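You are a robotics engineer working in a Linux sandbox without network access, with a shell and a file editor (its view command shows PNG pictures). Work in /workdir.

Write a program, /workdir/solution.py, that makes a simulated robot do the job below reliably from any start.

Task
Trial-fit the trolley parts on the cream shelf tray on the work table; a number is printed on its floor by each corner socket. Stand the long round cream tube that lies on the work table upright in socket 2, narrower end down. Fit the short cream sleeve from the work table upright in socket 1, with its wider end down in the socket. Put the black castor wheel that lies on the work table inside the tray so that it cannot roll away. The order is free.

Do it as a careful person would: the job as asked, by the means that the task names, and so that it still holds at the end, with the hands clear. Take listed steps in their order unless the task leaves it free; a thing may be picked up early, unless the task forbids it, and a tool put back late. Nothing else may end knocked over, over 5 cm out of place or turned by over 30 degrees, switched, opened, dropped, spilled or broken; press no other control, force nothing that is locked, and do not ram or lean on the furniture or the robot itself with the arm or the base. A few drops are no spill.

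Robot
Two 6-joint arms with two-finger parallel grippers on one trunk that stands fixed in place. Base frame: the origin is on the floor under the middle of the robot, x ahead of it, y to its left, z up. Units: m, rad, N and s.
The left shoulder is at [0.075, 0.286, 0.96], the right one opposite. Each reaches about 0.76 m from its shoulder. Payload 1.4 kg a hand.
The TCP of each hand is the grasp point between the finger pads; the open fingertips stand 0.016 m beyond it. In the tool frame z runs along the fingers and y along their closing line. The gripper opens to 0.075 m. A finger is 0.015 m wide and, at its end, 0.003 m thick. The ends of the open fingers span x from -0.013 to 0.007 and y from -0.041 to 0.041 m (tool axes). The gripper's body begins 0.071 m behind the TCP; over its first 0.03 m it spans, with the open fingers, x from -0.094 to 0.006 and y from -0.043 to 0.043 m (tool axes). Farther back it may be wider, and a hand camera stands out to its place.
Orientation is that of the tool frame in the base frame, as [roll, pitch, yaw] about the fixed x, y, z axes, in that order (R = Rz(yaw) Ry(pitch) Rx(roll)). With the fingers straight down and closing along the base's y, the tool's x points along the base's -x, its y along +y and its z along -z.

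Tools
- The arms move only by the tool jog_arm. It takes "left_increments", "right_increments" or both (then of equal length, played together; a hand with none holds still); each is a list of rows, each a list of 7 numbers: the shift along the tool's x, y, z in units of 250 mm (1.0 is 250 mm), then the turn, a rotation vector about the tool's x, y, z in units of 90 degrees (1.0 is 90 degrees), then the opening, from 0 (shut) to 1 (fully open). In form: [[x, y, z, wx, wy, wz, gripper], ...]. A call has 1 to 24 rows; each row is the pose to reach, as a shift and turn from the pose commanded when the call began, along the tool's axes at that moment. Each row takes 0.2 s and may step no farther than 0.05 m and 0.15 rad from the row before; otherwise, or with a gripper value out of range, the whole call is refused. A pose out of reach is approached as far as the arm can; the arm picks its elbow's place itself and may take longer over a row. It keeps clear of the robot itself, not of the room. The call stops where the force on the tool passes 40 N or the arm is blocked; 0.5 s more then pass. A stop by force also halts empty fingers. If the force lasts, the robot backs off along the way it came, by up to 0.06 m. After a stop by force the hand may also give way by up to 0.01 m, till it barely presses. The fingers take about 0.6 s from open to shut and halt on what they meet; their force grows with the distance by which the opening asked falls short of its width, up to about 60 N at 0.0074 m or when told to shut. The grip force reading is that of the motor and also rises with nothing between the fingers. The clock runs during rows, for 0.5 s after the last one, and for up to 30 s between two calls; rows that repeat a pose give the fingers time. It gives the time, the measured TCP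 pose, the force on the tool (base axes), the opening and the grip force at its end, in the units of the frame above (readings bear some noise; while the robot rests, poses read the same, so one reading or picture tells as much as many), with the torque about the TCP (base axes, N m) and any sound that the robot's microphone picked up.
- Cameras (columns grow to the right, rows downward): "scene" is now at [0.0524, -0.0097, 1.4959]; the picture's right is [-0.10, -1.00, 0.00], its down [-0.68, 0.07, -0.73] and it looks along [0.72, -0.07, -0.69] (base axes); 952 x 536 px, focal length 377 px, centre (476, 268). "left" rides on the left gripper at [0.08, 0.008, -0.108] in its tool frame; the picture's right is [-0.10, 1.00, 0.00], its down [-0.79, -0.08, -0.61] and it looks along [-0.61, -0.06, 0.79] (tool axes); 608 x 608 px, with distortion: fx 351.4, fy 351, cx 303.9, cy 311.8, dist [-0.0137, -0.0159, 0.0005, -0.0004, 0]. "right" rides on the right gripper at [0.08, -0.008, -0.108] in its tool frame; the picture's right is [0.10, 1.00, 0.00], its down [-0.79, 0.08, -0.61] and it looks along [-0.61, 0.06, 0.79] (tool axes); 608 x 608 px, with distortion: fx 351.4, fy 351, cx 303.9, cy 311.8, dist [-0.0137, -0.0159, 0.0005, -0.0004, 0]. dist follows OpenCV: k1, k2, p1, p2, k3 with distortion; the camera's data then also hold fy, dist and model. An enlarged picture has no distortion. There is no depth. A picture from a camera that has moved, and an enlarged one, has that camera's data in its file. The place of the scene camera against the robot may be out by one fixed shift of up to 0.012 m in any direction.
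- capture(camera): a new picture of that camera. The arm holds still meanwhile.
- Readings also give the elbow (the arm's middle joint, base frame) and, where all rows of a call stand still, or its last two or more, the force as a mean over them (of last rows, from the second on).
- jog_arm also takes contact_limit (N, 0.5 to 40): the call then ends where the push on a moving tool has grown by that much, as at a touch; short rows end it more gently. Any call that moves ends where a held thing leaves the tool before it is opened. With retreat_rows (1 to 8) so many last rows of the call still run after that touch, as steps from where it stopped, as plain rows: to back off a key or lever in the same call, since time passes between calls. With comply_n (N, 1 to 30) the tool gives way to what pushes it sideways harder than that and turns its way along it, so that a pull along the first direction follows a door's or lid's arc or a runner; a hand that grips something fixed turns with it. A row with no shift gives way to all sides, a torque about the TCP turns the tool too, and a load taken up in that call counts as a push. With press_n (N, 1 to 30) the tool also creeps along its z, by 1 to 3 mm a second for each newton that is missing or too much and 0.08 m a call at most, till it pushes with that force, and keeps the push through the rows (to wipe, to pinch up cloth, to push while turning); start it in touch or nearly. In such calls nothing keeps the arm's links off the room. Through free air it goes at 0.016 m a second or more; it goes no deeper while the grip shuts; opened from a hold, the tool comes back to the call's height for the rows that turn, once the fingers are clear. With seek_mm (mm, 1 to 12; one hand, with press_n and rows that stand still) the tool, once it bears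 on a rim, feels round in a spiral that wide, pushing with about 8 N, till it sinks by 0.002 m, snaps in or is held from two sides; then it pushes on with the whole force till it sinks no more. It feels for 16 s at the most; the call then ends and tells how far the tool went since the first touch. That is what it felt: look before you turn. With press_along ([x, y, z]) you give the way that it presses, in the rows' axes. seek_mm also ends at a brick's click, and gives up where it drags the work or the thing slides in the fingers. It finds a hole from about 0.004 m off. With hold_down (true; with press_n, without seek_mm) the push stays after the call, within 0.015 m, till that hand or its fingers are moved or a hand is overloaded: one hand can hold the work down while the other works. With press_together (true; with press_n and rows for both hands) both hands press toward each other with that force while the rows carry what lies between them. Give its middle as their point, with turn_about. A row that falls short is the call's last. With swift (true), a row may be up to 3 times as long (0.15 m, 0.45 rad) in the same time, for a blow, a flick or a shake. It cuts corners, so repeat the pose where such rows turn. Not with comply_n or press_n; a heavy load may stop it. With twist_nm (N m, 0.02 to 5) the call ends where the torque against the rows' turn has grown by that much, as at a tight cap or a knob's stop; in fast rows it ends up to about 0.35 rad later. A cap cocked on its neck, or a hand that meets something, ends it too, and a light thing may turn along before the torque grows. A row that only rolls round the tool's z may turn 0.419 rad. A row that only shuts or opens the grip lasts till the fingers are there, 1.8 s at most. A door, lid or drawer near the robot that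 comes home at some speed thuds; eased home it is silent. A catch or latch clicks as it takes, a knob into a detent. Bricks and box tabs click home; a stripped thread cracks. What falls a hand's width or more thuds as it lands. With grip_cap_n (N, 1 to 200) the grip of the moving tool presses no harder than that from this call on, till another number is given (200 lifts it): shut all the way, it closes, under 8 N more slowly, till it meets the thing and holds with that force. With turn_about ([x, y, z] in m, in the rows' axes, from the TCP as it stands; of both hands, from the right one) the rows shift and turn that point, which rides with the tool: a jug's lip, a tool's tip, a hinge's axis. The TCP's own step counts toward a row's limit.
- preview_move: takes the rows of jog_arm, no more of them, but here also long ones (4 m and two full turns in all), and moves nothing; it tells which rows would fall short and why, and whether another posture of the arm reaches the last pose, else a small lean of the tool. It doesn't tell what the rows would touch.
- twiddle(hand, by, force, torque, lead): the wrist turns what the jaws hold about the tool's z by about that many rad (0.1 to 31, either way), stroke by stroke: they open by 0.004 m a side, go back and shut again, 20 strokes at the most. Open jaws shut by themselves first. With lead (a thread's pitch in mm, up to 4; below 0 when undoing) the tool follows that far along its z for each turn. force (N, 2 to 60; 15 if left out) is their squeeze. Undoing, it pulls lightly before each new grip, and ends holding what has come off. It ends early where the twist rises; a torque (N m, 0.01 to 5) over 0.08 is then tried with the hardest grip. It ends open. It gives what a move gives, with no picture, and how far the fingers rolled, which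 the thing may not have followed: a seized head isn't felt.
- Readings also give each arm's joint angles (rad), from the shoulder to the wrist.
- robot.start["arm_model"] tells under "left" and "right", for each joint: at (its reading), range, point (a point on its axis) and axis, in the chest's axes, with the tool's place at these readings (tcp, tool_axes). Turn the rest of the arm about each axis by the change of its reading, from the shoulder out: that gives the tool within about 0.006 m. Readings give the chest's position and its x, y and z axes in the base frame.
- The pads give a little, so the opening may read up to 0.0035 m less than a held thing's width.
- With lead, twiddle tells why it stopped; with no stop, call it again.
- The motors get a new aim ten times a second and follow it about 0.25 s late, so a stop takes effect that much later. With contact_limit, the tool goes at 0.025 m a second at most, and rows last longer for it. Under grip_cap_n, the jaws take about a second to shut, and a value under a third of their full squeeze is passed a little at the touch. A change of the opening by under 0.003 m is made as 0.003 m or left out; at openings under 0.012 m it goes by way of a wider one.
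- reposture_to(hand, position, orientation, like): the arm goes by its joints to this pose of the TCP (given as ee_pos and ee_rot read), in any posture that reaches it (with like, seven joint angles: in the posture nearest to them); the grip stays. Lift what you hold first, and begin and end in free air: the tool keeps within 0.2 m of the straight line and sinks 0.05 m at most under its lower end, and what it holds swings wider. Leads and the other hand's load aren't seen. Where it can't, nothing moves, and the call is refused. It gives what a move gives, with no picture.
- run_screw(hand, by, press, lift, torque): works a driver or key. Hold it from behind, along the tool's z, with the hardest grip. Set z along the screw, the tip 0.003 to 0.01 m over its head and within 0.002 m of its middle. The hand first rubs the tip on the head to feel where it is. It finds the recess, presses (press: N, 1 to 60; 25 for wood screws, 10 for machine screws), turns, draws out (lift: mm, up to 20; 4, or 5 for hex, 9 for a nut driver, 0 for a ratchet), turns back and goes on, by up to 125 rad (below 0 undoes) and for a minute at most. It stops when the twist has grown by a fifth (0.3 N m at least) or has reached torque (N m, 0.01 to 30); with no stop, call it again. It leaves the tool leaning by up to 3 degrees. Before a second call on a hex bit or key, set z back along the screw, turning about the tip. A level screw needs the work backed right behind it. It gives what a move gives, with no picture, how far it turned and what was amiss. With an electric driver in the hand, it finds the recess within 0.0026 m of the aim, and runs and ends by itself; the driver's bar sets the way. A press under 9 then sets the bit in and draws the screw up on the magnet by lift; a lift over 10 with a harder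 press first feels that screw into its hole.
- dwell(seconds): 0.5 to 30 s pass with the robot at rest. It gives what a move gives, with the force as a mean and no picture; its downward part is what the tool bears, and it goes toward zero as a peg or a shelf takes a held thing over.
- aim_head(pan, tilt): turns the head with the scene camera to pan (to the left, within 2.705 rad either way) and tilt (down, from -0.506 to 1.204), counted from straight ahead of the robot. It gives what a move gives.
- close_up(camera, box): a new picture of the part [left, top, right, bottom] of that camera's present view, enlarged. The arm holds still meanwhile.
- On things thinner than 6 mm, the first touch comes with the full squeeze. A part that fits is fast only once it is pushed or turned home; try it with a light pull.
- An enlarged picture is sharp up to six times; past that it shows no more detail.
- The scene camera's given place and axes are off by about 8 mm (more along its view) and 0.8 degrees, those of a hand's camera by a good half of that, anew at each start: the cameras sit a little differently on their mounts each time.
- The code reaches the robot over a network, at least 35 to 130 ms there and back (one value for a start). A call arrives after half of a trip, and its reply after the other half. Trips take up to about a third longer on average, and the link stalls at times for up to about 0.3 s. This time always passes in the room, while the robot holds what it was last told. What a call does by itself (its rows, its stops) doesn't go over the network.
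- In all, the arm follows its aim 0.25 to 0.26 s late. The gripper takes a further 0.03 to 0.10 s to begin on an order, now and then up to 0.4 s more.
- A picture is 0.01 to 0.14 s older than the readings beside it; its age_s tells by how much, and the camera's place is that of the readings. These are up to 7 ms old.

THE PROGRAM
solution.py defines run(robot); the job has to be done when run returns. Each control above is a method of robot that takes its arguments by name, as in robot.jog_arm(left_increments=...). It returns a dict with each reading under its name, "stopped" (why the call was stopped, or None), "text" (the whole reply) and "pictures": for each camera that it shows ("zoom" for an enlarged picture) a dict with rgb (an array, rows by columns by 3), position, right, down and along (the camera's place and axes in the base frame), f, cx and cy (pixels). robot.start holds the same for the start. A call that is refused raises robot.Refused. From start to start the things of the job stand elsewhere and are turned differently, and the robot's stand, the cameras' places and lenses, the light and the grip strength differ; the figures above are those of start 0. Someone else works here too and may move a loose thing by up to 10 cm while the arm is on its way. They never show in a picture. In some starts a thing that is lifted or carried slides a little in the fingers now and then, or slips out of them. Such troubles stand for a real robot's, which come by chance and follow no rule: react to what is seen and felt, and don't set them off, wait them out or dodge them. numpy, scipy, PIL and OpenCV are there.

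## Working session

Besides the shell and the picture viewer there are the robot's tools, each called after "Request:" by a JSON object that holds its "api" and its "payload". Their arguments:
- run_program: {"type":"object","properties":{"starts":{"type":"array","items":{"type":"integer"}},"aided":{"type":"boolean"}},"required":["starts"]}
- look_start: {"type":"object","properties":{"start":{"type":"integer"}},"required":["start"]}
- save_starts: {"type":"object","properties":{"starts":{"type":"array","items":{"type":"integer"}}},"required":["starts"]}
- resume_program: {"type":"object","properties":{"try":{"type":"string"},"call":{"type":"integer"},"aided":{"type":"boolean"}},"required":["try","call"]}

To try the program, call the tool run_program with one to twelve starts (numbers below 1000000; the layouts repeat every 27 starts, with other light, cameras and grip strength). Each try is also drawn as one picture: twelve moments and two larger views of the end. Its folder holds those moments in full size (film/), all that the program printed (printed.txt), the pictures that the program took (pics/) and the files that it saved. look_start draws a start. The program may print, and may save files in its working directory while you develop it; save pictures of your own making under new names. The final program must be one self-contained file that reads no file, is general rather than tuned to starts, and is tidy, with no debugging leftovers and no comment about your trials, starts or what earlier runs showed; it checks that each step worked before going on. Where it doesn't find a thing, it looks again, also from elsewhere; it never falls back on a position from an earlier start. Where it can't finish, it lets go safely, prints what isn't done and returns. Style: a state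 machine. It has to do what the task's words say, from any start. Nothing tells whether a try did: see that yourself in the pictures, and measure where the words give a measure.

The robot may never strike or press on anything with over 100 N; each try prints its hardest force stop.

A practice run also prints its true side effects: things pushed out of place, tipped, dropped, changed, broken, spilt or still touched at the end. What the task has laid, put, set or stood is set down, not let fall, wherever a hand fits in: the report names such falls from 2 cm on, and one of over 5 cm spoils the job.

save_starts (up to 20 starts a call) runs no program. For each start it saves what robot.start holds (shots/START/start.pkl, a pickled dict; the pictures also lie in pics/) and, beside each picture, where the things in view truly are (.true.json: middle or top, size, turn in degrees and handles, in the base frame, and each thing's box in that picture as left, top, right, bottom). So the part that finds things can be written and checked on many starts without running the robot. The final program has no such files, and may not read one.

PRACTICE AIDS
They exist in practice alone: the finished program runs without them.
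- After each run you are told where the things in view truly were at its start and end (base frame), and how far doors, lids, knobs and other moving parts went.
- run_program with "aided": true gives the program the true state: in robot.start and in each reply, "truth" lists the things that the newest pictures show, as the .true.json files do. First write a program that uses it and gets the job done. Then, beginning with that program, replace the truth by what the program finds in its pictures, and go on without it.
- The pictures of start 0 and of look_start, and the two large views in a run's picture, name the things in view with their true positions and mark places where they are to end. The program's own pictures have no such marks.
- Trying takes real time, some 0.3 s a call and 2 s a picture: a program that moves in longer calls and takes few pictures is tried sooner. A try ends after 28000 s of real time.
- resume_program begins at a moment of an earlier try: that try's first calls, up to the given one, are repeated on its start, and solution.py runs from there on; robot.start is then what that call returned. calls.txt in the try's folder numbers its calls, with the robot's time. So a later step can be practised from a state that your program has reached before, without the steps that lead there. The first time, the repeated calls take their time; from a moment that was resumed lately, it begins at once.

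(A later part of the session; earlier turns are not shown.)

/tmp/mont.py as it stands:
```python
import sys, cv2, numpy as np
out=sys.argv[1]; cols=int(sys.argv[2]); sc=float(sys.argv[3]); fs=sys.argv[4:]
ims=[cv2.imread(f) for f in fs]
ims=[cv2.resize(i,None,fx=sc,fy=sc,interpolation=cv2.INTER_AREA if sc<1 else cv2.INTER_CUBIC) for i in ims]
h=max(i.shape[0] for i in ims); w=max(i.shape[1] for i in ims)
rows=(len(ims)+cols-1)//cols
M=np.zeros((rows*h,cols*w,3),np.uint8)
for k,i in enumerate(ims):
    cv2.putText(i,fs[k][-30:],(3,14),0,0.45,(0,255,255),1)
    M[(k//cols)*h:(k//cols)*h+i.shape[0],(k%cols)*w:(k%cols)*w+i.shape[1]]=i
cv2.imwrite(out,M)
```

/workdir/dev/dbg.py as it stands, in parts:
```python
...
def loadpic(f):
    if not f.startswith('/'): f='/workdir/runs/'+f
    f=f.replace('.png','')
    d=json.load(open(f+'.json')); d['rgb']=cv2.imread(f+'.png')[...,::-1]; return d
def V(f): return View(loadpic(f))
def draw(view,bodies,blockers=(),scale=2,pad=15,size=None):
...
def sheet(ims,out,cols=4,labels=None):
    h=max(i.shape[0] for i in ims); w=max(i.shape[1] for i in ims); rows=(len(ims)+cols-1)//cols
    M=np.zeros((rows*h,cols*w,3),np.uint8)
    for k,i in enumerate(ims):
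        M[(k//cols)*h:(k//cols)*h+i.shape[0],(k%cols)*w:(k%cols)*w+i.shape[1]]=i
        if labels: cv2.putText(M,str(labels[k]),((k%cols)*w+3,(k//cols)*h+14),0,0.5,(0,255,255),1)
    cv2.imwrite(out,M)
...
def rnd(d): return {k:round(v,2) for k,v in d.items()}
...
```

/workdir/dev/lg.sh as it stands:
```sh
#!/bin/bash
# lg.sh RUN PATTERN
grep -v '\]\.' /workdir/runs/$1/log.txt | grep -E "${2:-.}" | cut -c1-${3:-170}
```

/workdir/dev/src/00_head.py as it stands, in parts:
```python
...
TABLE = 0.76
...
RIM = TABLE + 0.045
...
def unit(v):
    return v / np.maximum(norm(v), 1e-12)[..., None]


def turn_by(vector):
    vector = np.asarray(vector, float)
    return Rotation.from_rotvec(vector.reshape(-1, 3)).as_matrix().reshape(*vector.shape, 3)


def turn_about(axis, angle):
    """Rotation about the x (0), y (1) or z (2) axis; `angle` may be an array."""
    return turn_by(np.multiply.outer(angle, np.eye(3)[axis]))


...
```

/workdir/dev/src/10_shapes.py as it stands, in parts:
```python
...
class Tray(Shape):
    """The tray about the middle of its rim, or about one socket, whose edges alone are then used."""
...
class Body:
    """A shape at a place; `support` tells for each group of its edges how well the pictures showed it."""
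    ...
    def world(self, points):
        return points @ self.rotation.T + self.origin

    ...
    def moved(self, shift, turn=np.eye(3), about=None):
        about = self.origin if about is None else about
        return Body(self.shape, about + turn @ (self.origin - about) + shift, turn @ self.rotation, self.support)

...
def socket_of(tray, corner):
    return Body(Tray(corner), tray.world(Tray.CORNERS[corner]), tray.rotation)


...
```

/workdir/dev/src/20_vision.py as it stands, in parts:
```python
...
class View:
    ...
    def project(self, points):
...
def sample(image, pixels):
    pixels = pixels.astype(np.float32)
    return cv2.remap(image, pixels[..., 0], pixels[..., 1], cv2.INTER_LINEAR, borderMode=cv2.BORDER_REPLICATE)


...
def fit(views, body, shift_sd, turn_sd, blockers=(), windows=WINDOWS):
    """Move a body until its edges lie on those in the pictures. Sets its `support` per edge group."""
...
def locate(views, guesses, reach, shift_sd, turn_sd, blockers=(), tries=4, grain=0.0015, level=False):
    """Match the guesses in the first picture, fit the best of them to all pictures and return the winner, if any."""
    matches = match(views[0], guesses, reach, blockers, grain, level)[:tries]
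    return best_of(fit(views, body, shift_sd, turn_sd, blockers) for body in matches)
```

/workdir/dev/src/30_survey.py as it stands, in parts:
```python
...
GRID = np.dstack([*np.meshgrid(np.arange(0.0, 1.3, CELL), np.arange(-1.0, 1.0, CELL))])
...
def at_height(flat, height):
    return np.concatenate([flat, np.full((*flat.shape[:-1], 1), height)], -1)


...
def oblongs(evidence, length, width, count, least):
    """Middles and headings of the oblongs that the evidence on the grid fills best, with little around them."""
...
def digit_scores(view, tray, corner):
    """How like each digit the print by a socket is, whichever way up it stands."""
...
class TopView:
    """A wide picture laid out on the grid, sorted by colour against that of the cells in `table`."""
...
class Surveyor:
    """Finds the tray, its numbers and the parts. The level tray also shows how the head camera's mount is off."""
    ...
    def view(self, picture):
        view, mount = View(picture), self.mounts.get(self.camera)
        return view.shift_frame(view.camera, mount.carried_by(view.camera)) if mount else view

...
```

Request:
{"api": "run_program", "payload": {"starts": [24,10,7,14], "aided": true}}

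```text
start 24: the program ran to its end; ended at 478 s after 294 calls; force stops 0; side effects: none; picture: runs/023_start24/film.png
truly, at the start (base frame, m): trolley post middle [0.652, -0.013, 0.777], turned -79.0 degrees; castor middle [0.552, -0.133, 0.768], turned -175.0 degrees; shelf tray top [0.506, 0.363, 0.771], turned 125.0 degrees; short sleeve middle [0.158, 0.519, 0.787], turned 129.0 degrees; shelf tray socket number 1 top [0.805, 0.37, 0.785], turned 125.0 degrees; castor wheel middle [0.548, -0.162, 0.799], turned to 57.9 degrees (shut 0.0, open 360.0); castor wheel middle [0.545, -0.174, 0.778], turned to 58.6 degrees (shut 0.0, open 360.0); castor swivel middle [0.547, -0.159, 0.784], turned to -8.3 degrees (shut 0.0, open 360.0); shelf tray middle [0.506, 0.363, 0.783], turned 125.0 degrees
truly, at the end (base frame, m): trolley post middle [0.622, 0.63, 0.955], turned 87.0 degrees; shelf tray socket number 2 top [0.622, 0.63, 0.785], turned 121.0 degrees; castor middle [0.383, 0.296, 0.792], turned -174.0 degrees; shelf tray top [0.491, 0.36, 0.771], turned 121.0 degrees; short sleeve middle [0.79, 0.346, 0.812], turned 120.0 degrees; shelf tray socket number 1 top [0.79, 0.346, 0.785], turned 121.0 degrees
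truly, parts that move: castor wheel turns from 0 (shut) to 360 (open) degrees: 57.9 at the start, 57.9 to 58.6 on the way, 58.6 at the end; castor swivel turns from 0 (shut) to 360 (open) degrees: -8.3 at the start, -8.3 to -8.3 on the way, -8.3 at the end; castor wheel turns from 0 (shut) to 360 (open) degrees: 57.8 at the start, 57.8 to 57.9 on the way, 57.9 at the end; castor wheel turns from 0 (shut) to 360 (open) degrees: 57.7 at the start, 57.7 to 57.9 on the way, 57.9 at the end; castor wheel turns from 0 (shut) to 360 (open) degrees: 57.7 at the start, 57.7 to 57.9 on the way, 57.9 at the end; castor wheel turns from 0 (shut) to 360 (open) degrees: 57.7 at the start, 57.7 to 57.9 on the way, 57.9 at the end; castor wheel turns from 0 (shut) to 360 (open) degrees: 57.7 at the start, 57.7 to 57.9 on the way, 57.9 at the end; castor wheel turns from 0 (shut) to 360 (open) degrees: 57.7 at the start, 57.7 to 57.9 on the way, 57.9 at the end
pick: the short sleeve isn't where it was seen
All three parts are in place.

start 10: the program ran to its end; ended at 432 s after 269 calls; force stops 0; side effects: none; picture: runs/023_start10/film.png
truly, at the start (base frame, m): trolley post middle [0.452, -0.471, 0.777], turned -124.0 degrees; shelf tray socket number 2 top [0.435, 0.237, 0.785], turned 175.0 degrees; castor middle [0.296, -0.485, 0.768], turned 140.0 degrees; shelf tray top [0.579, -0.026, 0.771], turned 175.0 degrees; short sleeve middle [0.393, 0.332, 0.787], turned 88.0 degrees; castor wheel middle [0.273, -0.502, 0.799], turned to 57.9 degrees (shut 0.0, open 360.0); shelf tray middle [0.579, -0.026, 0.783], turned 175.0 degrees; castor swivel middle [0.274, -0.5, 0.784], turned to -8.3 degrees (shut 0.0, open 360.0); castor wheel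 middle [0.262, -0.509, 0.778], turned to 58.6 degrees (shut 0.0, open 360.0)
truly, at the end (base frame, m): trolley post middle [0.43, 0.238, 0.956], turned 39.0 degrees; shelf tray socket number 2 top [0.43, 0.238, 0.785], turned 175.0 degrees; shelf tray top [0.571, -0.027, 0.771], turned 175.0 degrees; short sleeve middle [0.759, 0.206, 0.812], turned 47.0 degrees; shelf tray socket number 1 top [0.759, 0.206, 0.785], turned 175.0 degrees
truly, parts that move: castor wheel turns from 0 (shut) to 360 (open) degrees: 57.9 at the start, 57.9 to 58.6 on the way, 58.6 at the end; castor swivel turns from 0 (shut) to 360 (open) degrees: -8.3 at the start, -8.3 to -7.1 on the way, -7.1 at the end; castor wheel turns from 0 (shut) to 360 (open) degrees: 58.4 at the start, 57.9 to 58.4 on the way, 57.9 at the end; castor wheel turns from 0 (shut) to 360 (open) degrees: 58.4 at the start, 57.9 to 58.4 on the way, 57.9 at the end; castor wheel turns from 0 (shut) to 360 (open) degrees: 58.4 at the start, 57.9 to 58.4 on the way, 57.9 at the end; castor wheel turns from 0 (shut) to 360 (open) degrees: 58.4 at the start, 57.9 to 58.4 on the way, 57.9 at the end; castor wheel turns from 0 (shut) to 360 (open) degrees: 58.4 at the start, 57.9 to 58.4 on the way, 57.9 at the end; castor wheel turns from 0 (shut) to 360 (open) degrees: 58.4 at the start, 57.9 to 58.4 on the way, 57.9 at the end
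All three parts are in place.

start 7: the program ran to its end; ended at 690 s after 421 calls; force stops 0; side effects: none; picture: runs/023_start7/film.png
truly, at the start (base frame, m): trolley post middle [0.452, -0.471, 0.777], turned -124.0 degrees; shelf tray socket number 2 top [0.8, 0.175, 0.785], turned 91.0 degrees; castor middle [0.296, -0.485, 0.768], turned 140.0 degrees; shelf tray top [0.553, 0.005, 0.771], turned 91.0 degrees; short sleeve middle [0.449, 0.259, 0.787], turned 3.0 degrees; shelf tray socket number 1 top [0.806, -0.155, 0.785], turned 91.0 degrees; castor wheel middle [0.273, -0.502, 0.799], turned to 57.9 degrees (shut 0.0, open 360.0); castor swivel middle [0.274, -0.5, 0.784], turned to -8.3 degrees (shut 0.0, open 360.0); castor wheel middle [0.262, -0.509, 0.778], turned to 58.6 degrees (shut 0.0, open 360.0); shelf tray middle [0.553, 0.005, 0.783], turned 91.0 degrees
truly, at the end (base frame, m): trolley post middle [0.788, 0.186, 0.955], turned -30.0 degrees; shelf tray socket number 2 top [0.788, 0.186, 0.785], turned 93.0 degrees; castor middle [0.459, -0.005, 0.792], turned 149.0 degrees; shelf tray top [0.546, 0.01, 0.771], turned 93.0 degrees; short sleeve middle [0.803, -0.143, 0.812], turned -58.0 degrees; shelf tray socket number 1 top [0.803, -0.143, 0.785], turned 93.0 degrees
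truly, parts that move: castor wheel turns from 0 (shut) to 360 (open) degrees: 57.9 at the start, 57.9 to 58.6 on the way, 57.9 at the end; castor swivel turns from 0 (shut) to 360 (open) degrees: -8.3 at the start, -8.3 to -7.9 on the way, -7.9 at the end; castor wheel turns from 0 (shut) to 360 (open) degrees: 58.6 at the start, 57.9 to 58.6 on the way, 57.9 at the end; castor wheel turns from 0 (shut) to 360 (open) degrees: 58.4 at the start, 57.9 to 58.4 on the way, 57.9 at the end; castor wheel turns from 0 (shut) to 360 (open) degrees: 58.4 at the start, 57.9 to 58.4 on the way, 57.9 at the end; castor wheel turns from 0 (shut) to 360 (open) degrees: 58.4 at the start, 57.9 to 58.4 on the way, 57.9 at the end; castor wheel turns from 0 (shut) to 360 (open) degrees: 58.4 at the start, 57.9 to 58.4 on the way, 57.9 at the end; castor wheel turns from 0 (shut) to 360 (open) degrees: 58.4 at the start, 57.9 to 58.4 on the way, 57.9 at the end
pick: the hand doesn't get to the short sleeve
pick: the long tube isn't where it was seen
All three parts are in place.

start 14: the program ran to its end; ended at 32 s after 28 calls; force stops 0; side effects: none; picture: runs/023_start14/film.png
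truly, at the start (base frame, m): trolley post middle [0.602, -0.271, 0.777], turned -124.0 degrees; shelf tray socket number 2 top [0.502, -0.033, 0.785], turned -95.0 degrees; castor middle [0.446, -0.285, 0.768], turned 140.0 degrees; shelf tray top [0.765, 0.11, 0.771], turned -95.0 degrees; short sleeve middle [0.61, 0.434, 0.787], turned -46.0 degrees; castor wheel middle [0.423, -0.302, 0.799], turned to 57.9 degrees (shut 0.0, open 360.0); castor wheel middle [0.413, -0.309, 0.778], turned to 58.6 degrees (shut 0.0, open 360.0); castor swivel middle [0.424, -0.3, 0.784], turned to -8.3 degrees (shut 0.0, open 360.0)
truly, at the end (base frame, m): trolley post middle [0.602, -0.271, 0.777], turned -124.0 degrees; shelf tray socket number 2 top [0.502, -0.033, 0.785], turned -95.0 degrees; castor middle [0.446, -0.285, 0.768], turned 140.0 degrees; shelf tray top [0.765, 0.11, 0.771], turned -95.0 degrees; short sleeve middle [0.61, 0.434, 0.787], turned -46.0 degrees; shelf tray socket number 1 top [0.53, 0.296, 0.785], turned -95.0 degrees
truly, parts that move: castor wheel turns from 0 (shut) to 360 (open) degrees: 57.9 at the start, 57.9 to 58.6 on the way, 58.6 at the end; castor swivel turns from 0 (shut) to 360 (open) degrees: -8.3 at the start, -8.3 to -8.3 on the way, -8.3 at the end
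Not done: the tray wasn't found.
```

```bash
cd /workdir/runs/023_start14; ls pics | head -40; cat calls.txt | cut -c1-150 | head -30; cat log.txt | cut -c1-200
```

```text
000_left.json
000_left.png
000_right.json
000_right.png
000_scene.json
000_scene.png
009_scene.json
009_scene.png
010_zoom.json
010_zoom.png
011_zoom.json
011_zoom.png
012_zoom.json
012_zoom.png
013_zoom.json
013_zoom.png
015_scene.json
015_scene.png
016_zoom.json
016_zoom.png
017_zoom.json
017_zoom.png
018_zoom.json
018_zoom.png
019_zoom.json
019_zoom.png
021_scene.json
021_scene.png
022_zoom.json
022_zoom.png
023_zoom.json
023_zoom.png
024_zoom.json
024_zoom.png
025_zoom.json
025_zoom.png
027_scene.json
027_scene.png
028_zoom.json
028_zoom.png
1 5.7 s jog_arm
2 11.1 s jog_arm
3 16.5 s jog_arm
4 18.2 s jog_arm
5 19.4 s aim_head
6 19.5 s capture
7 21.0 s close_up
8 21.1 s close_up
9 21.1 s close_up
10 21.2 s close_up
11 22.9 s aim_head
12 23.0 s capture
13 24.4 s close_up
14 24.5 s close_up
15 24.5 s close_up
16 24.6 s close_up
17 26.6 s aim_head
18 26.7 s capture
19 28.0 s close_up
20 28.1 s close_up
21 28.2 s close_up
22 28.3 s close_up
23 29.9 s aim_head
24 30.0 s capture
25 31.5 s close_up
26 31.6 s close_up
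27 31.6 s close_up
28 31.7 s close_up
[0] calib left ([-6.7, -1.8, -2.7], 0.9)
[0] calib right ([-0.2, -1.3, 3.7], 0.89)
[0] == SURVEY
[1].    jog 24 [-28.6, 292.8, 12.8] miss [1.8, -0.8, -2.5] [-0.6, -2.2, -2.8]
[2].    jog 24 [-256.4, 80.6, 10.8] miss [0.9, 1.1, -2.1] [1.3, -1.0, -1.6]
[3].    jog 24 [-218.6, -90.0, 21.5] miss [0.2, -1.9, -1.3] [0.8, -3.3, 2.7]
[4].    jog 6 [-47.6, 9.0, 4.3] miss [-0.4, -1.6, -1.0] [0.4, -1.1, 0.9]
[28] == FINISH
```

```bash
cd /workdir/runs/023_start14/pics; python /tmp/mont.py /tmp/m.png 3 0.55 009_scene.png 010_zoom.png 011_zoom.png 012_zoom.png 013_zoom.png 015_scene.png; cat /workdir/dev/dbg.py; ls /workdir/dev
```

```text
import json,glob,cv2,numpy as np,pickle,sys,time
exec(''.join(l for f in sorted(glob.glob('/workdir/dev/src/*.py')) for l in open(f) if '#DBG' not in l))
def loadpic(f):
    if not f.startswith('/'): f='/workdir/runs/'+f
    f=f.replace('.png','')
    d=json.load(open(f+'.json')); d['rgb']=cv2.imread(f+'.png')[...,::-1]; return d
def V(f): return View(loadpic(f))
def draw(view,bodies,blockers=(),scale=2,pad=15,size=None):
    allp=[visible_edges(view,b,blockers) for b in bodies if b is not None]
    P=np.vstack([a[1] for a in allp]+[np.zeros((0,2))])
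    if len(P)==0: P=np.array([[0,0],view.size])
    lo=np.maximum(P.min(0)-pad,0).astype(int); hi=np.minimum(P.max(0)+pad,view.size).astype(int)
    if size: scale=size/max(hi-lo)
    im=cv2.resize(view.rgb[lo[1]:hi[1],lo[0]:hi[0],::-1].astype(np.uint8),None,fx=scale,fy=scale,interpolation=cv2.INTER_CUBIC)
    for a in allp:
        for p,n,s in zip(a[1],a[2],a[3]):
            q=(p-lo+0.5)*scale-0.5
            cv2.circle(im,tuple(int(v) for v in np.round(q*8)),8,(0,0,255) if s==0 else (255,0,0),-1,cv2.LINE_AA,3)
    return im
def sheet(ims,out,cols=4,labels=None):
    h=max(i.shape[0] for i in ims); w=max(i.shape[1] for i in ims); rows=(len(ims)+cols-1)//cols
    M=np.zeros((rows*h,cols*w,3),np.uint8)
    for k,i in enumerate(ims):
        M[(k//cols)*h:(k//cols)*h+i.shape[0],(k%cols)*w:(k%cols)*w+i.shape[1]]=i
        if labels: cv2.putText(M,str(labels[k]),((k%cols)*w+3,(k//cols)*h+14),0,0.5,(0,255,255),1)
    cv2.imwrite(out,M)
def Rz(a): return turn_by([0,0,a])
def rnd(d): return {k:round(v,2) for k,v in d.items()}
np.set_printoptions(precision=4,suppress=True,linewidth=160)
build.sh
cal.py
cal2.py
dbg.py
devtail.py
ed.py
feas.py
kin.py
layouts.py
lg.sh
src
src_v1
t1.py
t2.py
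t3.py
t4.py
t5.py
t6.py
x1.py
x2.py
x3.py
x4.py
x5.py
x6.py
x7.py
x8.py
xlib.py
```

View /tmp/m.png

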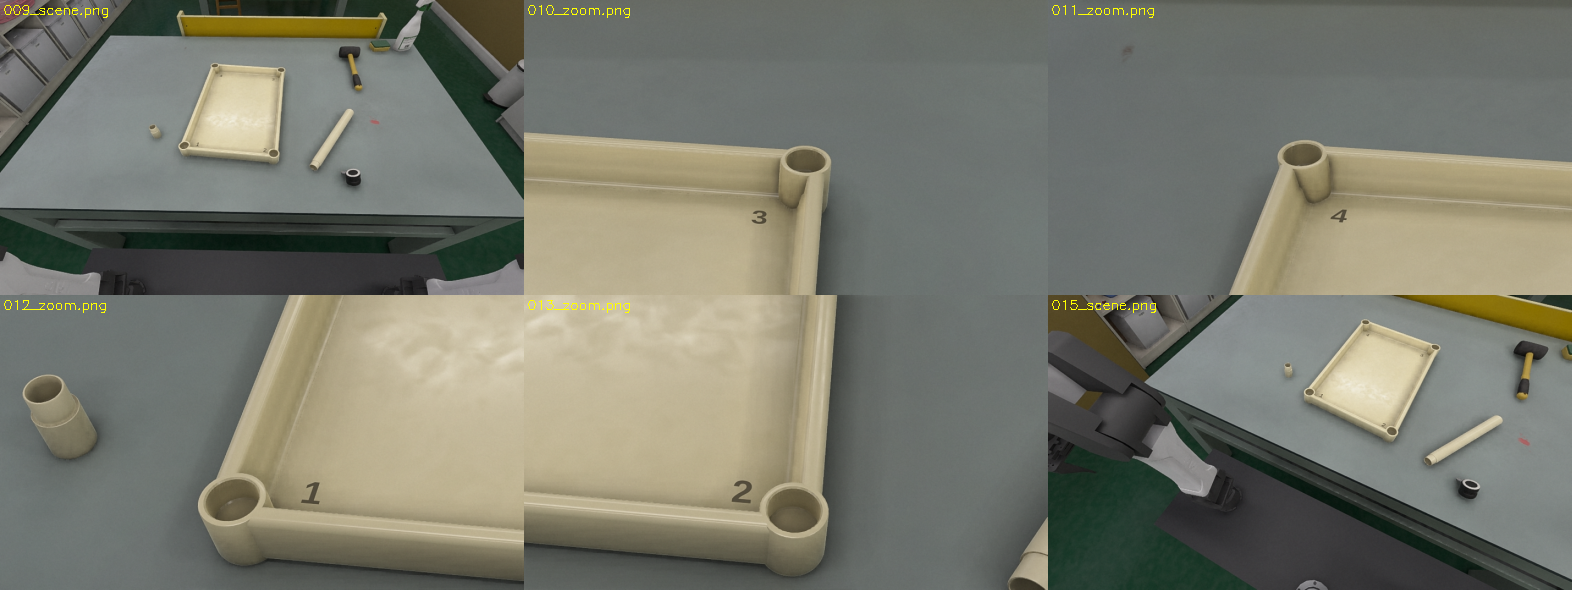

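```bash
cd /workdir/dev; cat > t7.py <<'EOF'
from dbg import *
import os
class Replay:
    """Feeds the pictures of a run in their order, from a given picture number on."""
    def __init__(s,run,first):
        s.files=[f for f in sorted(glob.glob(f'/workdir/runs/{run}/pics/*.png')) if int(os.path.basename(f)[:3])>=first]
    def aim_head(s,**k): pass
    def capture(s,camera): return {'pictures':{camera:loadpic(s.files.pop(0))}}
    def close_up(s,**k): return {'pictures':{'zoom':loadpic(s.files.pop(0))}}
if __name__=='__main__':
  for first in map(int,sys.argv[2:]):
    S=Surveyor(Replay(sys.argv[1],first)); S.capture('scene')
    (middle, heading), = oblongs(TopView(S.wide).cream, 0.54, 0.37, 1, 0.4)
    tray = Body(Tray(), np.append(middle, RIM), turn_about(2, heading - np.pi / 2))
    print(middle,heading)
    views=[S.view(S.robot.close_up()['pictures']['zoom']) for _ in range(4)]
    sockets = [locate([view], [socket_of(tray, i)], 0.05, 0.003, 0.005, level=True) for i, view in enumerate(views)]
    print([(round(s.quality,2),rnd(s.support),(s.origin-socket_of(tray,i).origin).round(3)) for i,s in enumerate(sockets)])
    seen=[0,1,2,3]; spread = np.array([0.03, 0.03, 0.015, 0.02, 0.02, 0.1])
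    bearings = unit(np.array([sockets[i].origin for i in seen]) - S.wide.eye)
    def misses(x):
        places = tray.moved(x[:3], turn_by(x[3:])).world(Tray.CORNERS[seen])
        return np.append((unit(places - S.wide.eye) - bearings) / 0.0005, x / spread)
    x = least_squares(misses, np.zeros(6), x_scale=spread).x
    t2 = fit(views, tray.moved(x[:3], turn_by(x[3:])), spread[:3], spread[3:]); print(x,t2.quality)
    for c,v in enumerate(views): print(rnd(digit_scores(v,t2,c)))
    sheet([draw(v,[s],size=300) for v,s in zip(views,sockets)]+[draw(v,[socket_of(t2,i)],size=300) for i,v in enumerate(views)],'/tmp/m.png')
EOF
python t7.py 023_start14 15 21 9
```

```text
[0.792 0.108] 3.050969788582395
[(0.45, {0: 0.6, 1: 0.33, 2: 0.38, 3: 0.1, 4: 0.86}, array([ 0.023, -0.015,  0.001])), (0.5, {0: 0.35, 1: 0.49, 2: 0.46, 3: 0.69}, array([ 0.035, -0.003,  0.001])), (0.54, {0: 0.43, 1: 0.42, 2: 0.36, 3: 0.9, 4: 0.58}, array([0.009, 0.002, 0.002])), (0.56, {0: 0.46, 1: 0.45, 2: 0.43, 4: 0.9}, array([-0.   , -0.006,  0.005]))]
[-0.0072 -0.008   0.0206  0.0089 -0.0138 -0.0125] 0.8607577279833459
{1: np.float32(0.62), 2: np.float32(0.72), 3: np.float32(0.91), 4: np.float32(0.58)}
{1: np.float32(0.57), 2: np.float32(0.58), 3: np.float32(0.62), 4: np.float32(0.92)}
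{1: np.float32(0.93), 2: np.float32(0.61), 3: np.float32(0.63), 4: np.float32(0.57)}
{1: np.float32(0.6), 2: np.float32(0.9), 3: np.float32(0.73), 4: np.float32(0.61)}
[0.788 0.1  ] 3.050969788582395
[(0.36, {0: 0.71, 1: 0.26, 2: 0.53, 3: 0.05, 4: 0.27}, array([ 0.027, -0.016, -0.001])), (0.51, {0: 0.36, 1: 0.46, 2: 0.42, 3: 0.78}, array([ 0.028, -0.005,  0.002])), (0.61, {0: 0.41, 1: 0.55, 2: 0.51, 3: 0.88, 4: 0.72}, array([ 0.004, -0.003,  0.005])), (0.57, {0: 0.49, 1: 0.46, 2: 0.44, 4: 0.9}, array([-0.   , -0.008,  0.005]))]
[-0.007  -0.0104  0.0193 -0.004  -0.0143 -0.0119] 0.8481187245491613
{1: np.float32(0.62), 2: np.float32(0.73), 3: np.float32(0.91), 4: np.float32(0.59)}
{1: np.float32(0.57), 2: np.float32(0.58), 3: np.float32(0.61), 4: np.float32(0.91)}
{1: np.float32(0.93), 2: np.float32(0.61), 3: np.float32(0.63), 4: np.float32(0.55)}
{1: np.float32(0.61), 2: np.float32(0.91), 3: np.float32(0.74), 4: np.float32(0.62)}
[0.856 0.1  ] 3.050969788582395
[(0.44, {0: 0.72, 1: 0.29, 2: 0.48, 3: 0.29, 4: 0.44}, array([-0.04 , -0.011,  0.   ])), (0.47, {0: 0.73, 1: 0.31, 2: 0.48, 3: 0.35}, array([-0.031,  0.002, -0.001])), (0.55, {0: 0.42, 1: 0.42, 2: 0.39, 3: 0.95, 4: 0.55}, array([-0.059,  0.006,  0.003])), (0.57, {0: 0.47, 1: 0.43, 2: 0.42, 4: 0.96}, array([-0.065, -0.002,  0.003]))]
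[-0.0735 -0.0041  0.0213  0.0031 -0.0146 -0.0124] 0.8584782491378443
{1: np.float32(0.64), 2: np.float32(0.73), 3: np.float32(0.91), 4: np.float32(0.59)}
{1: np.float32(0.57), 2: np.float32(0.59), 3: np.float32(0.62), 4: np.float32(0.92)}
{1: np.float32(0.93), 2: np.float32(0.61), 3: np.float32(0.63), 4: np.float32(0.53)}
{1: np.float32(0.61), 2: np.float32(0.91), 3: np.float32(0.73), 4: np.float32(0.6)}
```

```bash
cd /workdir/dev; cat > /tmp/t.py <<'EOF'
import sys; sys.path.insert(0,'/workdir/dev')
from dbg import *
ims=[]
for f in ('023_start14/pics/009_scene','023_start14/pics/015_scene'):
    v=V(f); T=TopView(v); im=sample(v.rgb,v.project(at_height(GRID,TABLE+.02)))[...,::-1].astype(np.uint8)
    m=im.copy(); m[T.cream]=(0,0,255); m[T.dark]=(255,0,0)
    ims+=[np.rot90(im)[:,::-1].copy(),np.rot90(m)[:,::-1].copy()]
sheet(ims,'/tmp/m.png',2)
EOF
python /tmp/t.py
```

```text
(no output)
```

View /tmp/m.png

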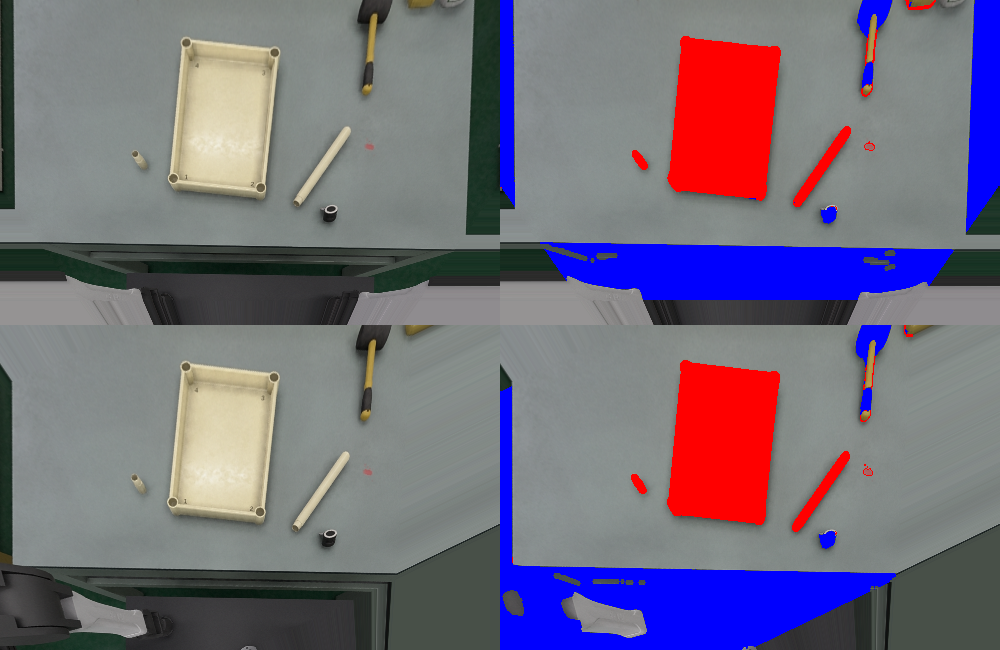

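```bash
cd /workdir; for r in 24 10 7; do echo "--- $r"; dev/lg.sh 023_start$r 'tray \[|move|slide|wall|NOT|TROUBLE|left \[|pinched|depth|SEARCH|SHORT|TEXT' 190 | grep -v calib; done
```

```text
--- 24
[14] tray [498.7, 367.4, 805.0] -55.0 0.83 {3: 0, 4: 1, 1: 2, 2: 3} from home [0.0, 0.0, 0.0] 0.0 true [0.506, 0.363, 0.771]
[14] move castor wheel PICK right [0.   0.   0.79 0.8  1.  ] [390.0, 245.0, 792.0] [18.1, -22.2, -77.0] False
[52] tray [498.7, 367.4, 805.0] -54.9 0.83 {3: 0, 4: 1, 1: 2, 2: 3} from home [-0.0, -0.0, 0.0] 0.0 true [0.506, 0.363, 0.771]
[52] move short sleeve SLIDE_TRAY left [0.05 0.01 0.61 0.   1.  ] [478.7, 367.4, 805.0] [-0.0, -0.0, -34.4] False
[52] slide left [-20.0, 0.0, 0.0] [-0.0, -0.0, -34.4] at [317.3, 451.8, 798.0]
[56]   wall [6.4, 4.0, -0.5] skew [0.0, 2.6, -0.6]
[58]   pinched 0.0164 [-0.7, -1.6, -0.4]
[61]   left [2.6, 3.1, -1.7] [0.8, -0.6, 0.4] [1.8, -1.1, 3.9]
[75] tray [479.6, 362.7, 805.0] -87.9 0.85 {3: 0, 4: 1, 1: 2, 2: 3} from home [-19.1, -4.7, 0.0] -33.0 true [0.487, 0.358, 0.771]
[75] move short sleeve PICK left [0.05 0.01 0.94 0.2  1.  ] [735.4, 206.8, 785.0] [0.2, -0.3, -76.4] True
[80] TROUBLE the short sleeve isn't where it was seen
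[100] tray [479.6, 362.7, 805.0] -87.9 0.85 {3: 0, 4: 1, 1: 2, 2: 3} from home [-19.1, -4.7, 0.0] -33.0 true [0.487, 0.358, 0.771]
[100] move short sleeve PICK left [0.05 0.01 0.94 0.2  1.  ] [735.3, 206.8, 785.0] [0.2, -0.3, -63.9] True
[153]   depth (0.63, [-1.0, 0.3, 15.4]) by readings [-1.1, 1.2, 16.1] true (15.5, 1, [0.743, 0.202, 0.785])
[156]   depth (0.62, [-0.3, 0.4, 19.9]) by readings [-1.9, 1.6, 20.3] true (19.5, 0, [0.744, 0.202, 0.785])
[173] tray [481.4, 362.2, 805.0] -87.7 0.78 {3: 0, 4: 1, 1: 2, 2: 3} from home [-17.3, -5.2, 0.0] -32.7 true [0.488, 0.358, 0.771]
[173] move long tube PICK left [0.08 0.   2.3  0.5  0.  ] [180.0, 630.0, 777.5] [0.0, -0.3, -11.2] False
[217] tray [481.4, 362.2, 805.0] -87.7 0.79 {3: 0, 4: 1, 1: 2, 2: 3} from home [-17.3, -5.2, 0.0] -32.7 true [0.488, 0.358, 0.771]
[217] move long tube PICK left [0.06 0.   1.22 0.   1.  ] [724.5, 537.3, 785.0] [2.0, -90.0, -2.0] True
[245]   depth (0.58, [0.4, -0.4, 15.6]) by readings [-5.8, 1.4, 16.0] true (15.0, 1, [0.739, 0.534, 0.785])
[248]   depth (0.48, [-0.3, -0.1, 18.2]) by readings [-3.3, 1.3, 18.5] true (18.0, 0, [0.736, 0.533, 0.785])
[251]   depth None by readings [-2.6, 1.6, 20.6] true (20.0, 0, [0.735, 0.533, 0.785])
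[268] tray [483.6, 364.9, 805.0] -88.0 0.71 {3: 0, 4: 1, 1: 2, 2: 3} from home [-15.2, -2.5, 0.0] -33.0 true [0.49, 0.36, 0.771]
[268] slide left [15.2, 2.5, 0.0] [-0.0, 0.0, 33.0] at [228.9, 255.9, 798.0]
[273]   wall [0.7, 2.9, -24.6] skew [1.5, 0.9, -0.4]
[275]   pinched 0.0214 [5.5, -0.7, -0.1]
[279]   left [-3.5, 0.4, 0.0] [-0.3, 1.4, -0.0] [2.1, -0.4, 1.7]
[294] tray [484.3, 364.8, 805.0] -59.0 0.65 {3: 0, 4: 1, 1: 2, 2: 3} from home [-14.5, -2.6, 0.0] -4.1 true [0.491, 0.36, 0.771]
--- 10
[20] tray [595.2, -26.1, 805.0] -5.2 0.86 {3: 0, 4: 1, 1: 2, 2: 3} from home [0.0, 0.0, 0.0] 0.0 true [0.579, -0.026, 0.771]
[20] move castor wheel PICK right [0.   0.   0.26 0.   1.  ] [530.0, -175.0, 792.0] [7.6, -26.0, -31.9] False
[63] tray [595.2, -26.1, 805.0] -5.2 0.86 {3: 0, 4: 1, 1: 2, 2: 3} from home [0.0, -0.0, 0.0] -0.0 true [0.579, -0.026, 0.771]
[63] move short sleeve SLIDE_TRAY right [0.05 0.01 0.61 0.   1.  ] [545.2, -26.1, 805.0] [0.0, 0.0, 0.0] False
[63] slide right [-50.0, 0.0, 0.0] [0.0, 0.0, 0.0] at [422.6, -10.5, 798.0]
[70]   wall [-8.3, 4.4, 24.4] skew [0.9, 1.5, 2.9]
[72]   pinched 0.0168 [3.5, 3.8, 0.3]
[75]   left [-2.1, -2.9, -0.4] [-0.2, 1.1, -0.1] [4.4, 1.1, -1.4]
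[90] tray [552.9, -23.4, 805.0] -5.6 0.86 {3: 0, 4: 1, 1: 2, 2: 3} from home [-42.3, 2.6, 0.0] -0.5 true [0.537, -0.024, 0.771]
[90] move short sleeve PICK left [0.05 0.01 0.94 0.2  1.  ] [741.6, 209.2, 785.0] [0.1, -0.2, -41.1] True
[123]   depth (0.8, [-0.5, -0.4, 16.2]) by readings [-4.7, -0.4, 16.3] true (16.5, 0, [0.728, 0.21, 0.785])
[126]   depth (0.8, [-0.2, 0.1, 19.8]) by readings [-4.0, 0.5, 20.1] true (19.5, 0, [0.728, 0.21, 0.785])
[143] tray [555.2, -22.7, 805.0] -6.0 0.81 {3: 0, 4: 1, 1: 2, 2: 3} from home [-39.9, 3.4, 0.0] -0.9 true [0.539, -0.023, 0.771]
[143] move long tube PICK right [0.15 0.   1.83 0.2  0.  ] [320.0, -350.0, 777.5] [-0.3, -0.1, -55.5] False
[184] tray [555.2, -22.7, 805.0] -6.0 0.8 {3: 0, 4: 1, 1: 2, 2: 3} from home [-39.9, 3.4, 0.0] -0.9 true [0.539, -0.023, 0.771]
[184] move long tube PICK right [0.06 0.   1.22 0.   1.  ] [417.5, 243.3, 785.0] [-69.5, -69.1, 69.5] True
[221]   depth (0.75, [0.3, -0.6, 15.4]) by readings [-2.0, -0.2, 16.3] true (15.0, 0, [0.401, 0.243, 0.785])
[224]   depth (0.44, [0.1, -0.0, 20.9]) by readings [-1.4, 0.9, 19.7] true (19.0, 0, [0.4, 0.242, 0.785])
[242] tray [555.5, -22.4, 805.0] -6.1 0.71 {3: 0, 4: 1, 1: 2, 2: 3} from home [-39.6, 3.7, 0.0] -1.0 true [0.539, -0.023, 0.771]
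[242] slide right [39.6, -3.7, 0.0] [-0.0, 0.0, 1.0] at [383.2, -3.9, 798.0]
[249]   wall [-27.1, -11.3, -37.0] skew [0.7, 4.5, 1.9]
[252]   pinched 0.0168 [4.3, 0.8, 1.1]
[254]   left [-1.3, 0.6, 0.0] [0.4, 0.3, -0.1] [-3.9, -2.8, -2.1]
[269] tray [587.0, -27.0, 805.0] -5.9 0.72 {3: 0, 4: 1, 1: 2, 2: 3} from home [-8.2, -0.9, 0.0] -0.7 true [0.571, -0.027, 0.771]
--- 7
[21] tray [542.2, 17.3, 805.0] -88.4 0.85 {3: 0, 4: 1, 1: 2, 2: 3} from home [0.0, 0.0, 0.0] 0.0 true [0.553, 0.005, 0.771]
[21] move castor wheel PICK right [0.   0.   0.26 0.   1.  ] [425.0, -35.0, 792.0] [7.8, -25.9, -33.0] False
[58] tray [542.2, 17.3, 805.0] -88.4 0.84 {3: 0, 4: 1, 1: 2, 2: 3} from home [-0.0, -0.0, 0.0] 0.0 true [0.553, 0.005, 0.771]
[58] move short sleeve SLIDE_TRAY right [0.05 0.01 0.61 0.   1.  ] [472.2, -12.7, 805.0] [0.0, 0.0, 0.0] False
[58] slide right [-70.0, -30.0, 0.0] [0.0, 0.0, 0.0] at [447.1, -158.7, 798.0]
[64]   wall [4.5, -8.8, 22.4] skew [0.0, 0.6, 2.9]
[66]   pinched 0.0173 [-2.4, -1.5, -3.2]
[69]   left [-1.4, -1.4, 0.5] [-0.7, 0.5, 0.5] [4.3, 2.9, 0.3]
[84] tray [478.8, -13.0, 805.0] -89.3 0.86 {3: 0, 4: 1, 1: 2, 2: 3} from home [-63.4, -30.3, 0.0] -0.9 true [0.489, -0.025, 0.771]
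[84] move short sleeve PICK left [0.05 0.01 0.61 0.   1.  ] [425.0, 245.0, 759.5] [0.0, -0.3, -16.0] False
[127] tray [478.8, -13.0, 805.0] -89.3 0.86 {3: 0, 4: 1, 1: 2, 2: 3} from home [-63.4, -30.3, 0.0] -0.9 true [0.489, -0.025, 0.771]
[127] move short sleeve PICK right [0.05 0.01 0.94 0.2  1.  ] [730.7, -175.1, 785.0] [0.0, -0.2, -13.4] True
[149] TROUBLE the hand doesn't get to the short sleeve
[166] tray [478.8, -13.0, 805.0] -89.3 0.86 {3: 0, 4: 1, 1: 2, 2: 3} from home [-63.4, -30.3, 0.0] -0.9 true [0.489, -0.025, 0.771]
[166] move short sleeve PICK right [0.05 0.01 0.94 0.2  1.  ] [730.7, -175.1, 785.0] [0.0, -0.3, -17.4] True
[203]   depth (0.8, [-0.4, 0.0, 15.7]) by readings [-0.6, -0.9, 17.3] true (15.5, 1, [0.74, -0.189, 0.785])
[206]   depth (0.81, [0.4, 0.3, 20.1]) by readings [0.3, -2.2, 21.7] true (19.5, 0, [0.741, -0.188, 0.785])
[223] tray [479.8, -13.2, 805.0] -89.2 0.81 {3: 0, 4: 1, 1: 2, 2: 3} from home [-62.4, -30.5, 0.0] -0.8 true [0.49, -0.025, 0.771]
[223] move long tube PICK right [0.15 0.   2.09 0.2  0.  ] [285.0, 70.0, 788.5] [-0.0, -0.1, 33.6] False
[271] tray [479.8, -13.1, 805.0] -89.2 0.8 {3: 0, 4: 1, 1: 2, 2: 3} from home [-62.4, -30.5, 0.0] -0.8 true [0.49, -0.025, 0.771]
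[271] move long tube PICK left [0.15 0.   1.83 0.2  0.  ] [285.0, 245.0, 777.5] [0.0, -0.0, 59.9] False
[275] TROUBLE the long tube isn't where it was seen
[291] tray [479.8, -13.1, 805.0] -89.2 0.81 {3: 0, 4: 1, 1: 2, 2: 3} from home [-62.4, -30.5, 0.0] -0.8 true [0.49, -0.025, 0.771]
[291] move long tube PICK left [0.08 0.   1.83 0.5  0.  ] [320.0, 245.0, 777.5] [0.0, -0.0, 59.9] False
[336] tray [479.8, -13.2, 805.0] -89.2 0.8 {3: 0, 4: 1, 1: 2, 2: 3} from home [-62.4, -30.5, 0.0] -0.8 true [0.49, -0.025, 0.771]
[336] move long tube PICK left [0.06 0.   1.22 0.   1.  ] [727.5, 155.2, 785.0] [47.1, -81.0, -46.9] True
[374]   depth (0.68, [0.2, -0.2, 15.6]) by readings [-4.4, -0.4, 15.0] true (15.0, 1, [0.746, 0.139, 0.785])
[377]   depth (0.43, [-0.1, -0.0, 20.7]) by readings [-1.1, 0.3, 20.0] true (20.0, 0, [0.742, 0.14, 0.785])
[394] tray [481.6, -13.0, 805.0] -89.5 0.72 {3: 0, 4: 1, 1: 2, 2: 3} from home [-60.7, -30.4, 0.0] -1.1 true [0.492, -0.025, 0.771]
[394] slide right [60.7, 30.4, 0.0] [-0.0, 0.0, 1.1] at [383.0, -187.2, 798.0]
[400]   wall [1.1, -7.8, 18.1] skew [-1.6, 1.4, 3.2]
[404]   pinched 0.0173 [0.0, 0.8, -2.0]
[405]   left [2.8, -1.3, -0.7] [-1.0, -0.5, -0.9] [-6.2, -2.0, -0.1]
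[421] tray [534.9, 22.6, 805.0] -87.0 0.71 {3: 0, 4: 1, 1: 2, 2: 3} from home [-7.3, 5.2, 0.0] 1.4 true [0.546, 0.01, 0.771]
```

```bash
cd /workdir/runs; sed -n '/^\[75\] == PICK/,/TROUBLE/p' 023_start24/log.txt | cut -c1-170; sed -n '/^\[127\] == PICK/,/TROUBLE/p' 023_start7/log.txt | cut -c1-170;  sed -n '/^\[271\] == PICK/,/TROUBLE/p' 023_start7/log.txt | cut -c1-170; awk -F'[][]' '$2==271 || $2==291' 023_start7/log.txt | grep post;  awk -F'[][]' '$2==75 || $2==100' 023_start24/log.txt | grep sleeve; grep -h -B1 ' wall' 023_start*/log.txt | grep sight; python /tmp/mont.py /tmp/m.png 3 0.5 023_start24/snap/056_*.jpg 023_start24/snap/273_*.jpg 023_start10/snap/070_*.jpg 023_start10/snap/249_*.jpg 023_start24/snap/080_*.jpg 023_start7/snap/275_*.jpg
```

```text
[75] == PICK
[76].    jog 24 [67.4, -23.8, -126.0] miss [-1.6, -1.1, 1.2] [-0.1, -0.8, 1.5]
[77].    jog 20 [10.5, -11.7, -40.1] miss [0.9, -4.0, -0.6] [2.0, -0.2, -1.0]
[78]   sight Round (0.48, [-7.8, -18.7, 0.8], [0.0, 9.9, -0.1])
[78]   off 0.08 [-27.9, -14.6, 8.8] [-2.6, 9.3, 0.0]
[79].    jog 4 [23.6, -8.1, 21.2] miss [1.6, 2.9, 1.1] [-1.4, 1.2, 0.4]
[80]   sight Round (0.4, [-9.2, 4.9, -2.9], [-1.1, 0.9, 1.6])
[80] TROUBLE the short sleeve isn't where it was seen
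[127] == PICK
[128].    jog 24 [276.6, 147.0, 0.0] miss [-0.7, 1.6, 1.8] [1.9, -2.4, 2.2]
[129].    jog 24 [-59.0, 304.1, -9.9] miss [-2.9, -1.4, -0.1] [-2.1, -4.5, -2.3]
[130].    jog 24 [148.8, 234.0, -118.5] miss [-5.2, -0.8, 2.1] [-2.9, -4.4, -0.7]
[131].    jog 7 [24.0, 41.8, -28.0] miss [-3.6, -0.5, 0.5] [-3.2, -4.2, 1.0]
[132]   sight Round (0.55, [-19.6, -18.3, -3.7], [1.4, 5.9, -1.9])
[132]   off 0.08 [-31.9, -17.4, 2.3] [-5.7, -0.7, 0.6]
[133].    jog 5 [23.1, 12.1, 25.4] miss [-0.7, 2.7, 5.2] [-4.5, -5.8, -0.6]
[134]   sight Round (0.8, [11.2, 1.1, 1.9], [-0.8, -4.1, 1.1])
[134]   off 0.08 [25.0, -2.6, 0.3] [3.2, 0.1, -0.8]
[135].    jog 4 [-1.5, -15.8, -19.6] miss [0.8, -2.7, -16.3] [4.0, 4.2, -1.8]
[136].    jog 3 [-0.8, 2.7, 16.3] miss [0.5, 0.4, 2.3] [3.5, 4.7, -0.5]
[137]   sight Round (0.8, [-2.0, -0.3, 0.4], [0.2, -0.3, -0.3])
[137]   off 0.08 [0.7, 0.7, 1.1] [-0.1, -0.2, -0.0]
[138].    jog 5 [9.7, 35.6, -27.8] miss [1.8, 1.0, 12.8] [-3.4, -6.6, -0.2]
[139].    jog 3 [-1.8, -1.0, -12.8] miss [1.1, 0.1, 2.1] [-5.0, -5.1, 0.9]
[140]   sight Round (0.7, [-0.2, 2.9, -2.5], [0.5, 3.5, -0.7])
[140]   off 0.035 [-2.5, 4.9, 0.8] [-3.7, 0.5, 0.3]
[141].    jog 5 [3.9, 30.5, -18.9] miss [-0.4, -1.1, 0.2] [-5.8, -7.4, 1.4]
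[142]   sight Round (0.75, [6.0, 0.7, -0.6], [-0.4, -3.7, 0.5])
[142]   off 0.0 [7.9, -0.0, -2.0] [3.6, -0.8, 0.0]
[143].    jog 3 [-1.8, -6.3, -4.8] miss [-4.0, -2.7, -21.5] [5.7, 8.7, -2.3]
[144].    jog 3 [4.0, 2.7, 21.5] miss [-1.0, 1.9, 3.0] [2.7, 4.5, -2.2]
[145].    jog 2 [1.0, -1.9, -3.0] miss [-0.1, 0.3, 1.8] [4.7, 7.3, -1.6]
[146]   sight Round (0.64, [-2.9, -2.7, -1.6], [-0.6, -3.1, 0.9])
[146]   off 0.0 [0.7, -3.8, -2.8] [3.0, 0.3, -0.1]
[147].    jog 2 [2.8, -3.6, 1.2] miss [1.3, -0.8, -2.9] [4.8, 7.2, -2.4]
[148].    jog 2 [-1.3, 0.8, 2.9] miss [0.4, 0.4, 1.5] [3.6, 4.4, -1.2]
[149]   sight Round (0.77, [-3.1, 5.6, -7.0], [0.4, 1.8, -0.6])
[149]   off 0.0 [-2.7, 6.4, -5.3] [-2.4, -0.4, -0.2]
[149] TROUBLE the hand doesn't get to the short sleeve
[271] == PICK
[272].    jog 24 [245.5, 19.3, -43.9] miss [-5.7, 2.6, 4.8] [-4.1, -4.5, -1.9]
[273].    jog 24 [194.9, -234.4, -58.0] miss [-5.5, 8.1, 2.8] [-2.2, 1.2, 0.2]
[274].    jog 17 [-18.9, -236.3, -45.3] miss [1.2, 8.0, 1.2] [-0.7, 1.2, 0.2]
[275]   sight Round (0.27, [-0.1, -31.3, -12.1], [-0.3, -0.9, -1.1])
[275] TROUBLE the long tube isn't where it was seen
[271]    trolley post [467.6, 81.9, 786.9] q 0.74 lean 90.0 head 0.1 err [-10.4, 11.9, -2.1] 90  [-429.9, -73.6, -18.1]
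[291]    trolley post [467.5, 81.9, 787.2] q 0.72 lean 90.0 head 0.1 err [-10.5, 11.9, -1.8] 90  [-430.1, -73.7, -17.6]
[75].    cand short sleeve [(0.69, np.True_), (0.69, np.True_)]
[75]    short sleeve [150.8, 522.3, 787.0] q 0.69 lean 0.4 head 76.4 err [-7.2, 3.3, -0.0] 0  [-584.5, 315.3, -45.0]
[75] move short sleeve PICK left [0.05 0.01 0.94 0.2  1.  ] [735.4, 206.8, 785.0] [0.2, -0.3, -76.4] True
[100].    cand short sleeve [(0.41, np.False_), (0.38, np.False_)]
[100]    short sleeve [166.3, 578.5, 787.1] q 0.67 lean 0.3 head 63.9 err [-7.7, 3.5, 0.1] 0  [-569.1, 371.6, -44.9]
[100] move short sleeve PICK left [0.05 0.01 0.94 0.2  1.  ] [735.3, 206.8, 785.0] [0.2, -0.3, -63.9] True
[70]   sight Round (0.66, [-10.1, 4.7, -20.2], [-0.9, -1.5, -2.9])
[249]   sight Round (0.64, [20.9, 27.2, 38.9], [0.3, -4.0, 0.9])
[56]   sight Round (0.97, [-9.3, 0.3, 3.8], [-0.0, -2.6, 0.6])
[273]   sight Round (0.67, [4.5, 7.0, 21.5], [0.0, 1.7, 1.0])
[64]   sight Round (0.93, [-5.1, -12.8, -21.6], [-0.0, -0.6, -2.9])
[400]   sight Round (0.94, [-1.2, -8.0, -17.9], [-0.0, -0.1, -0.2])
```

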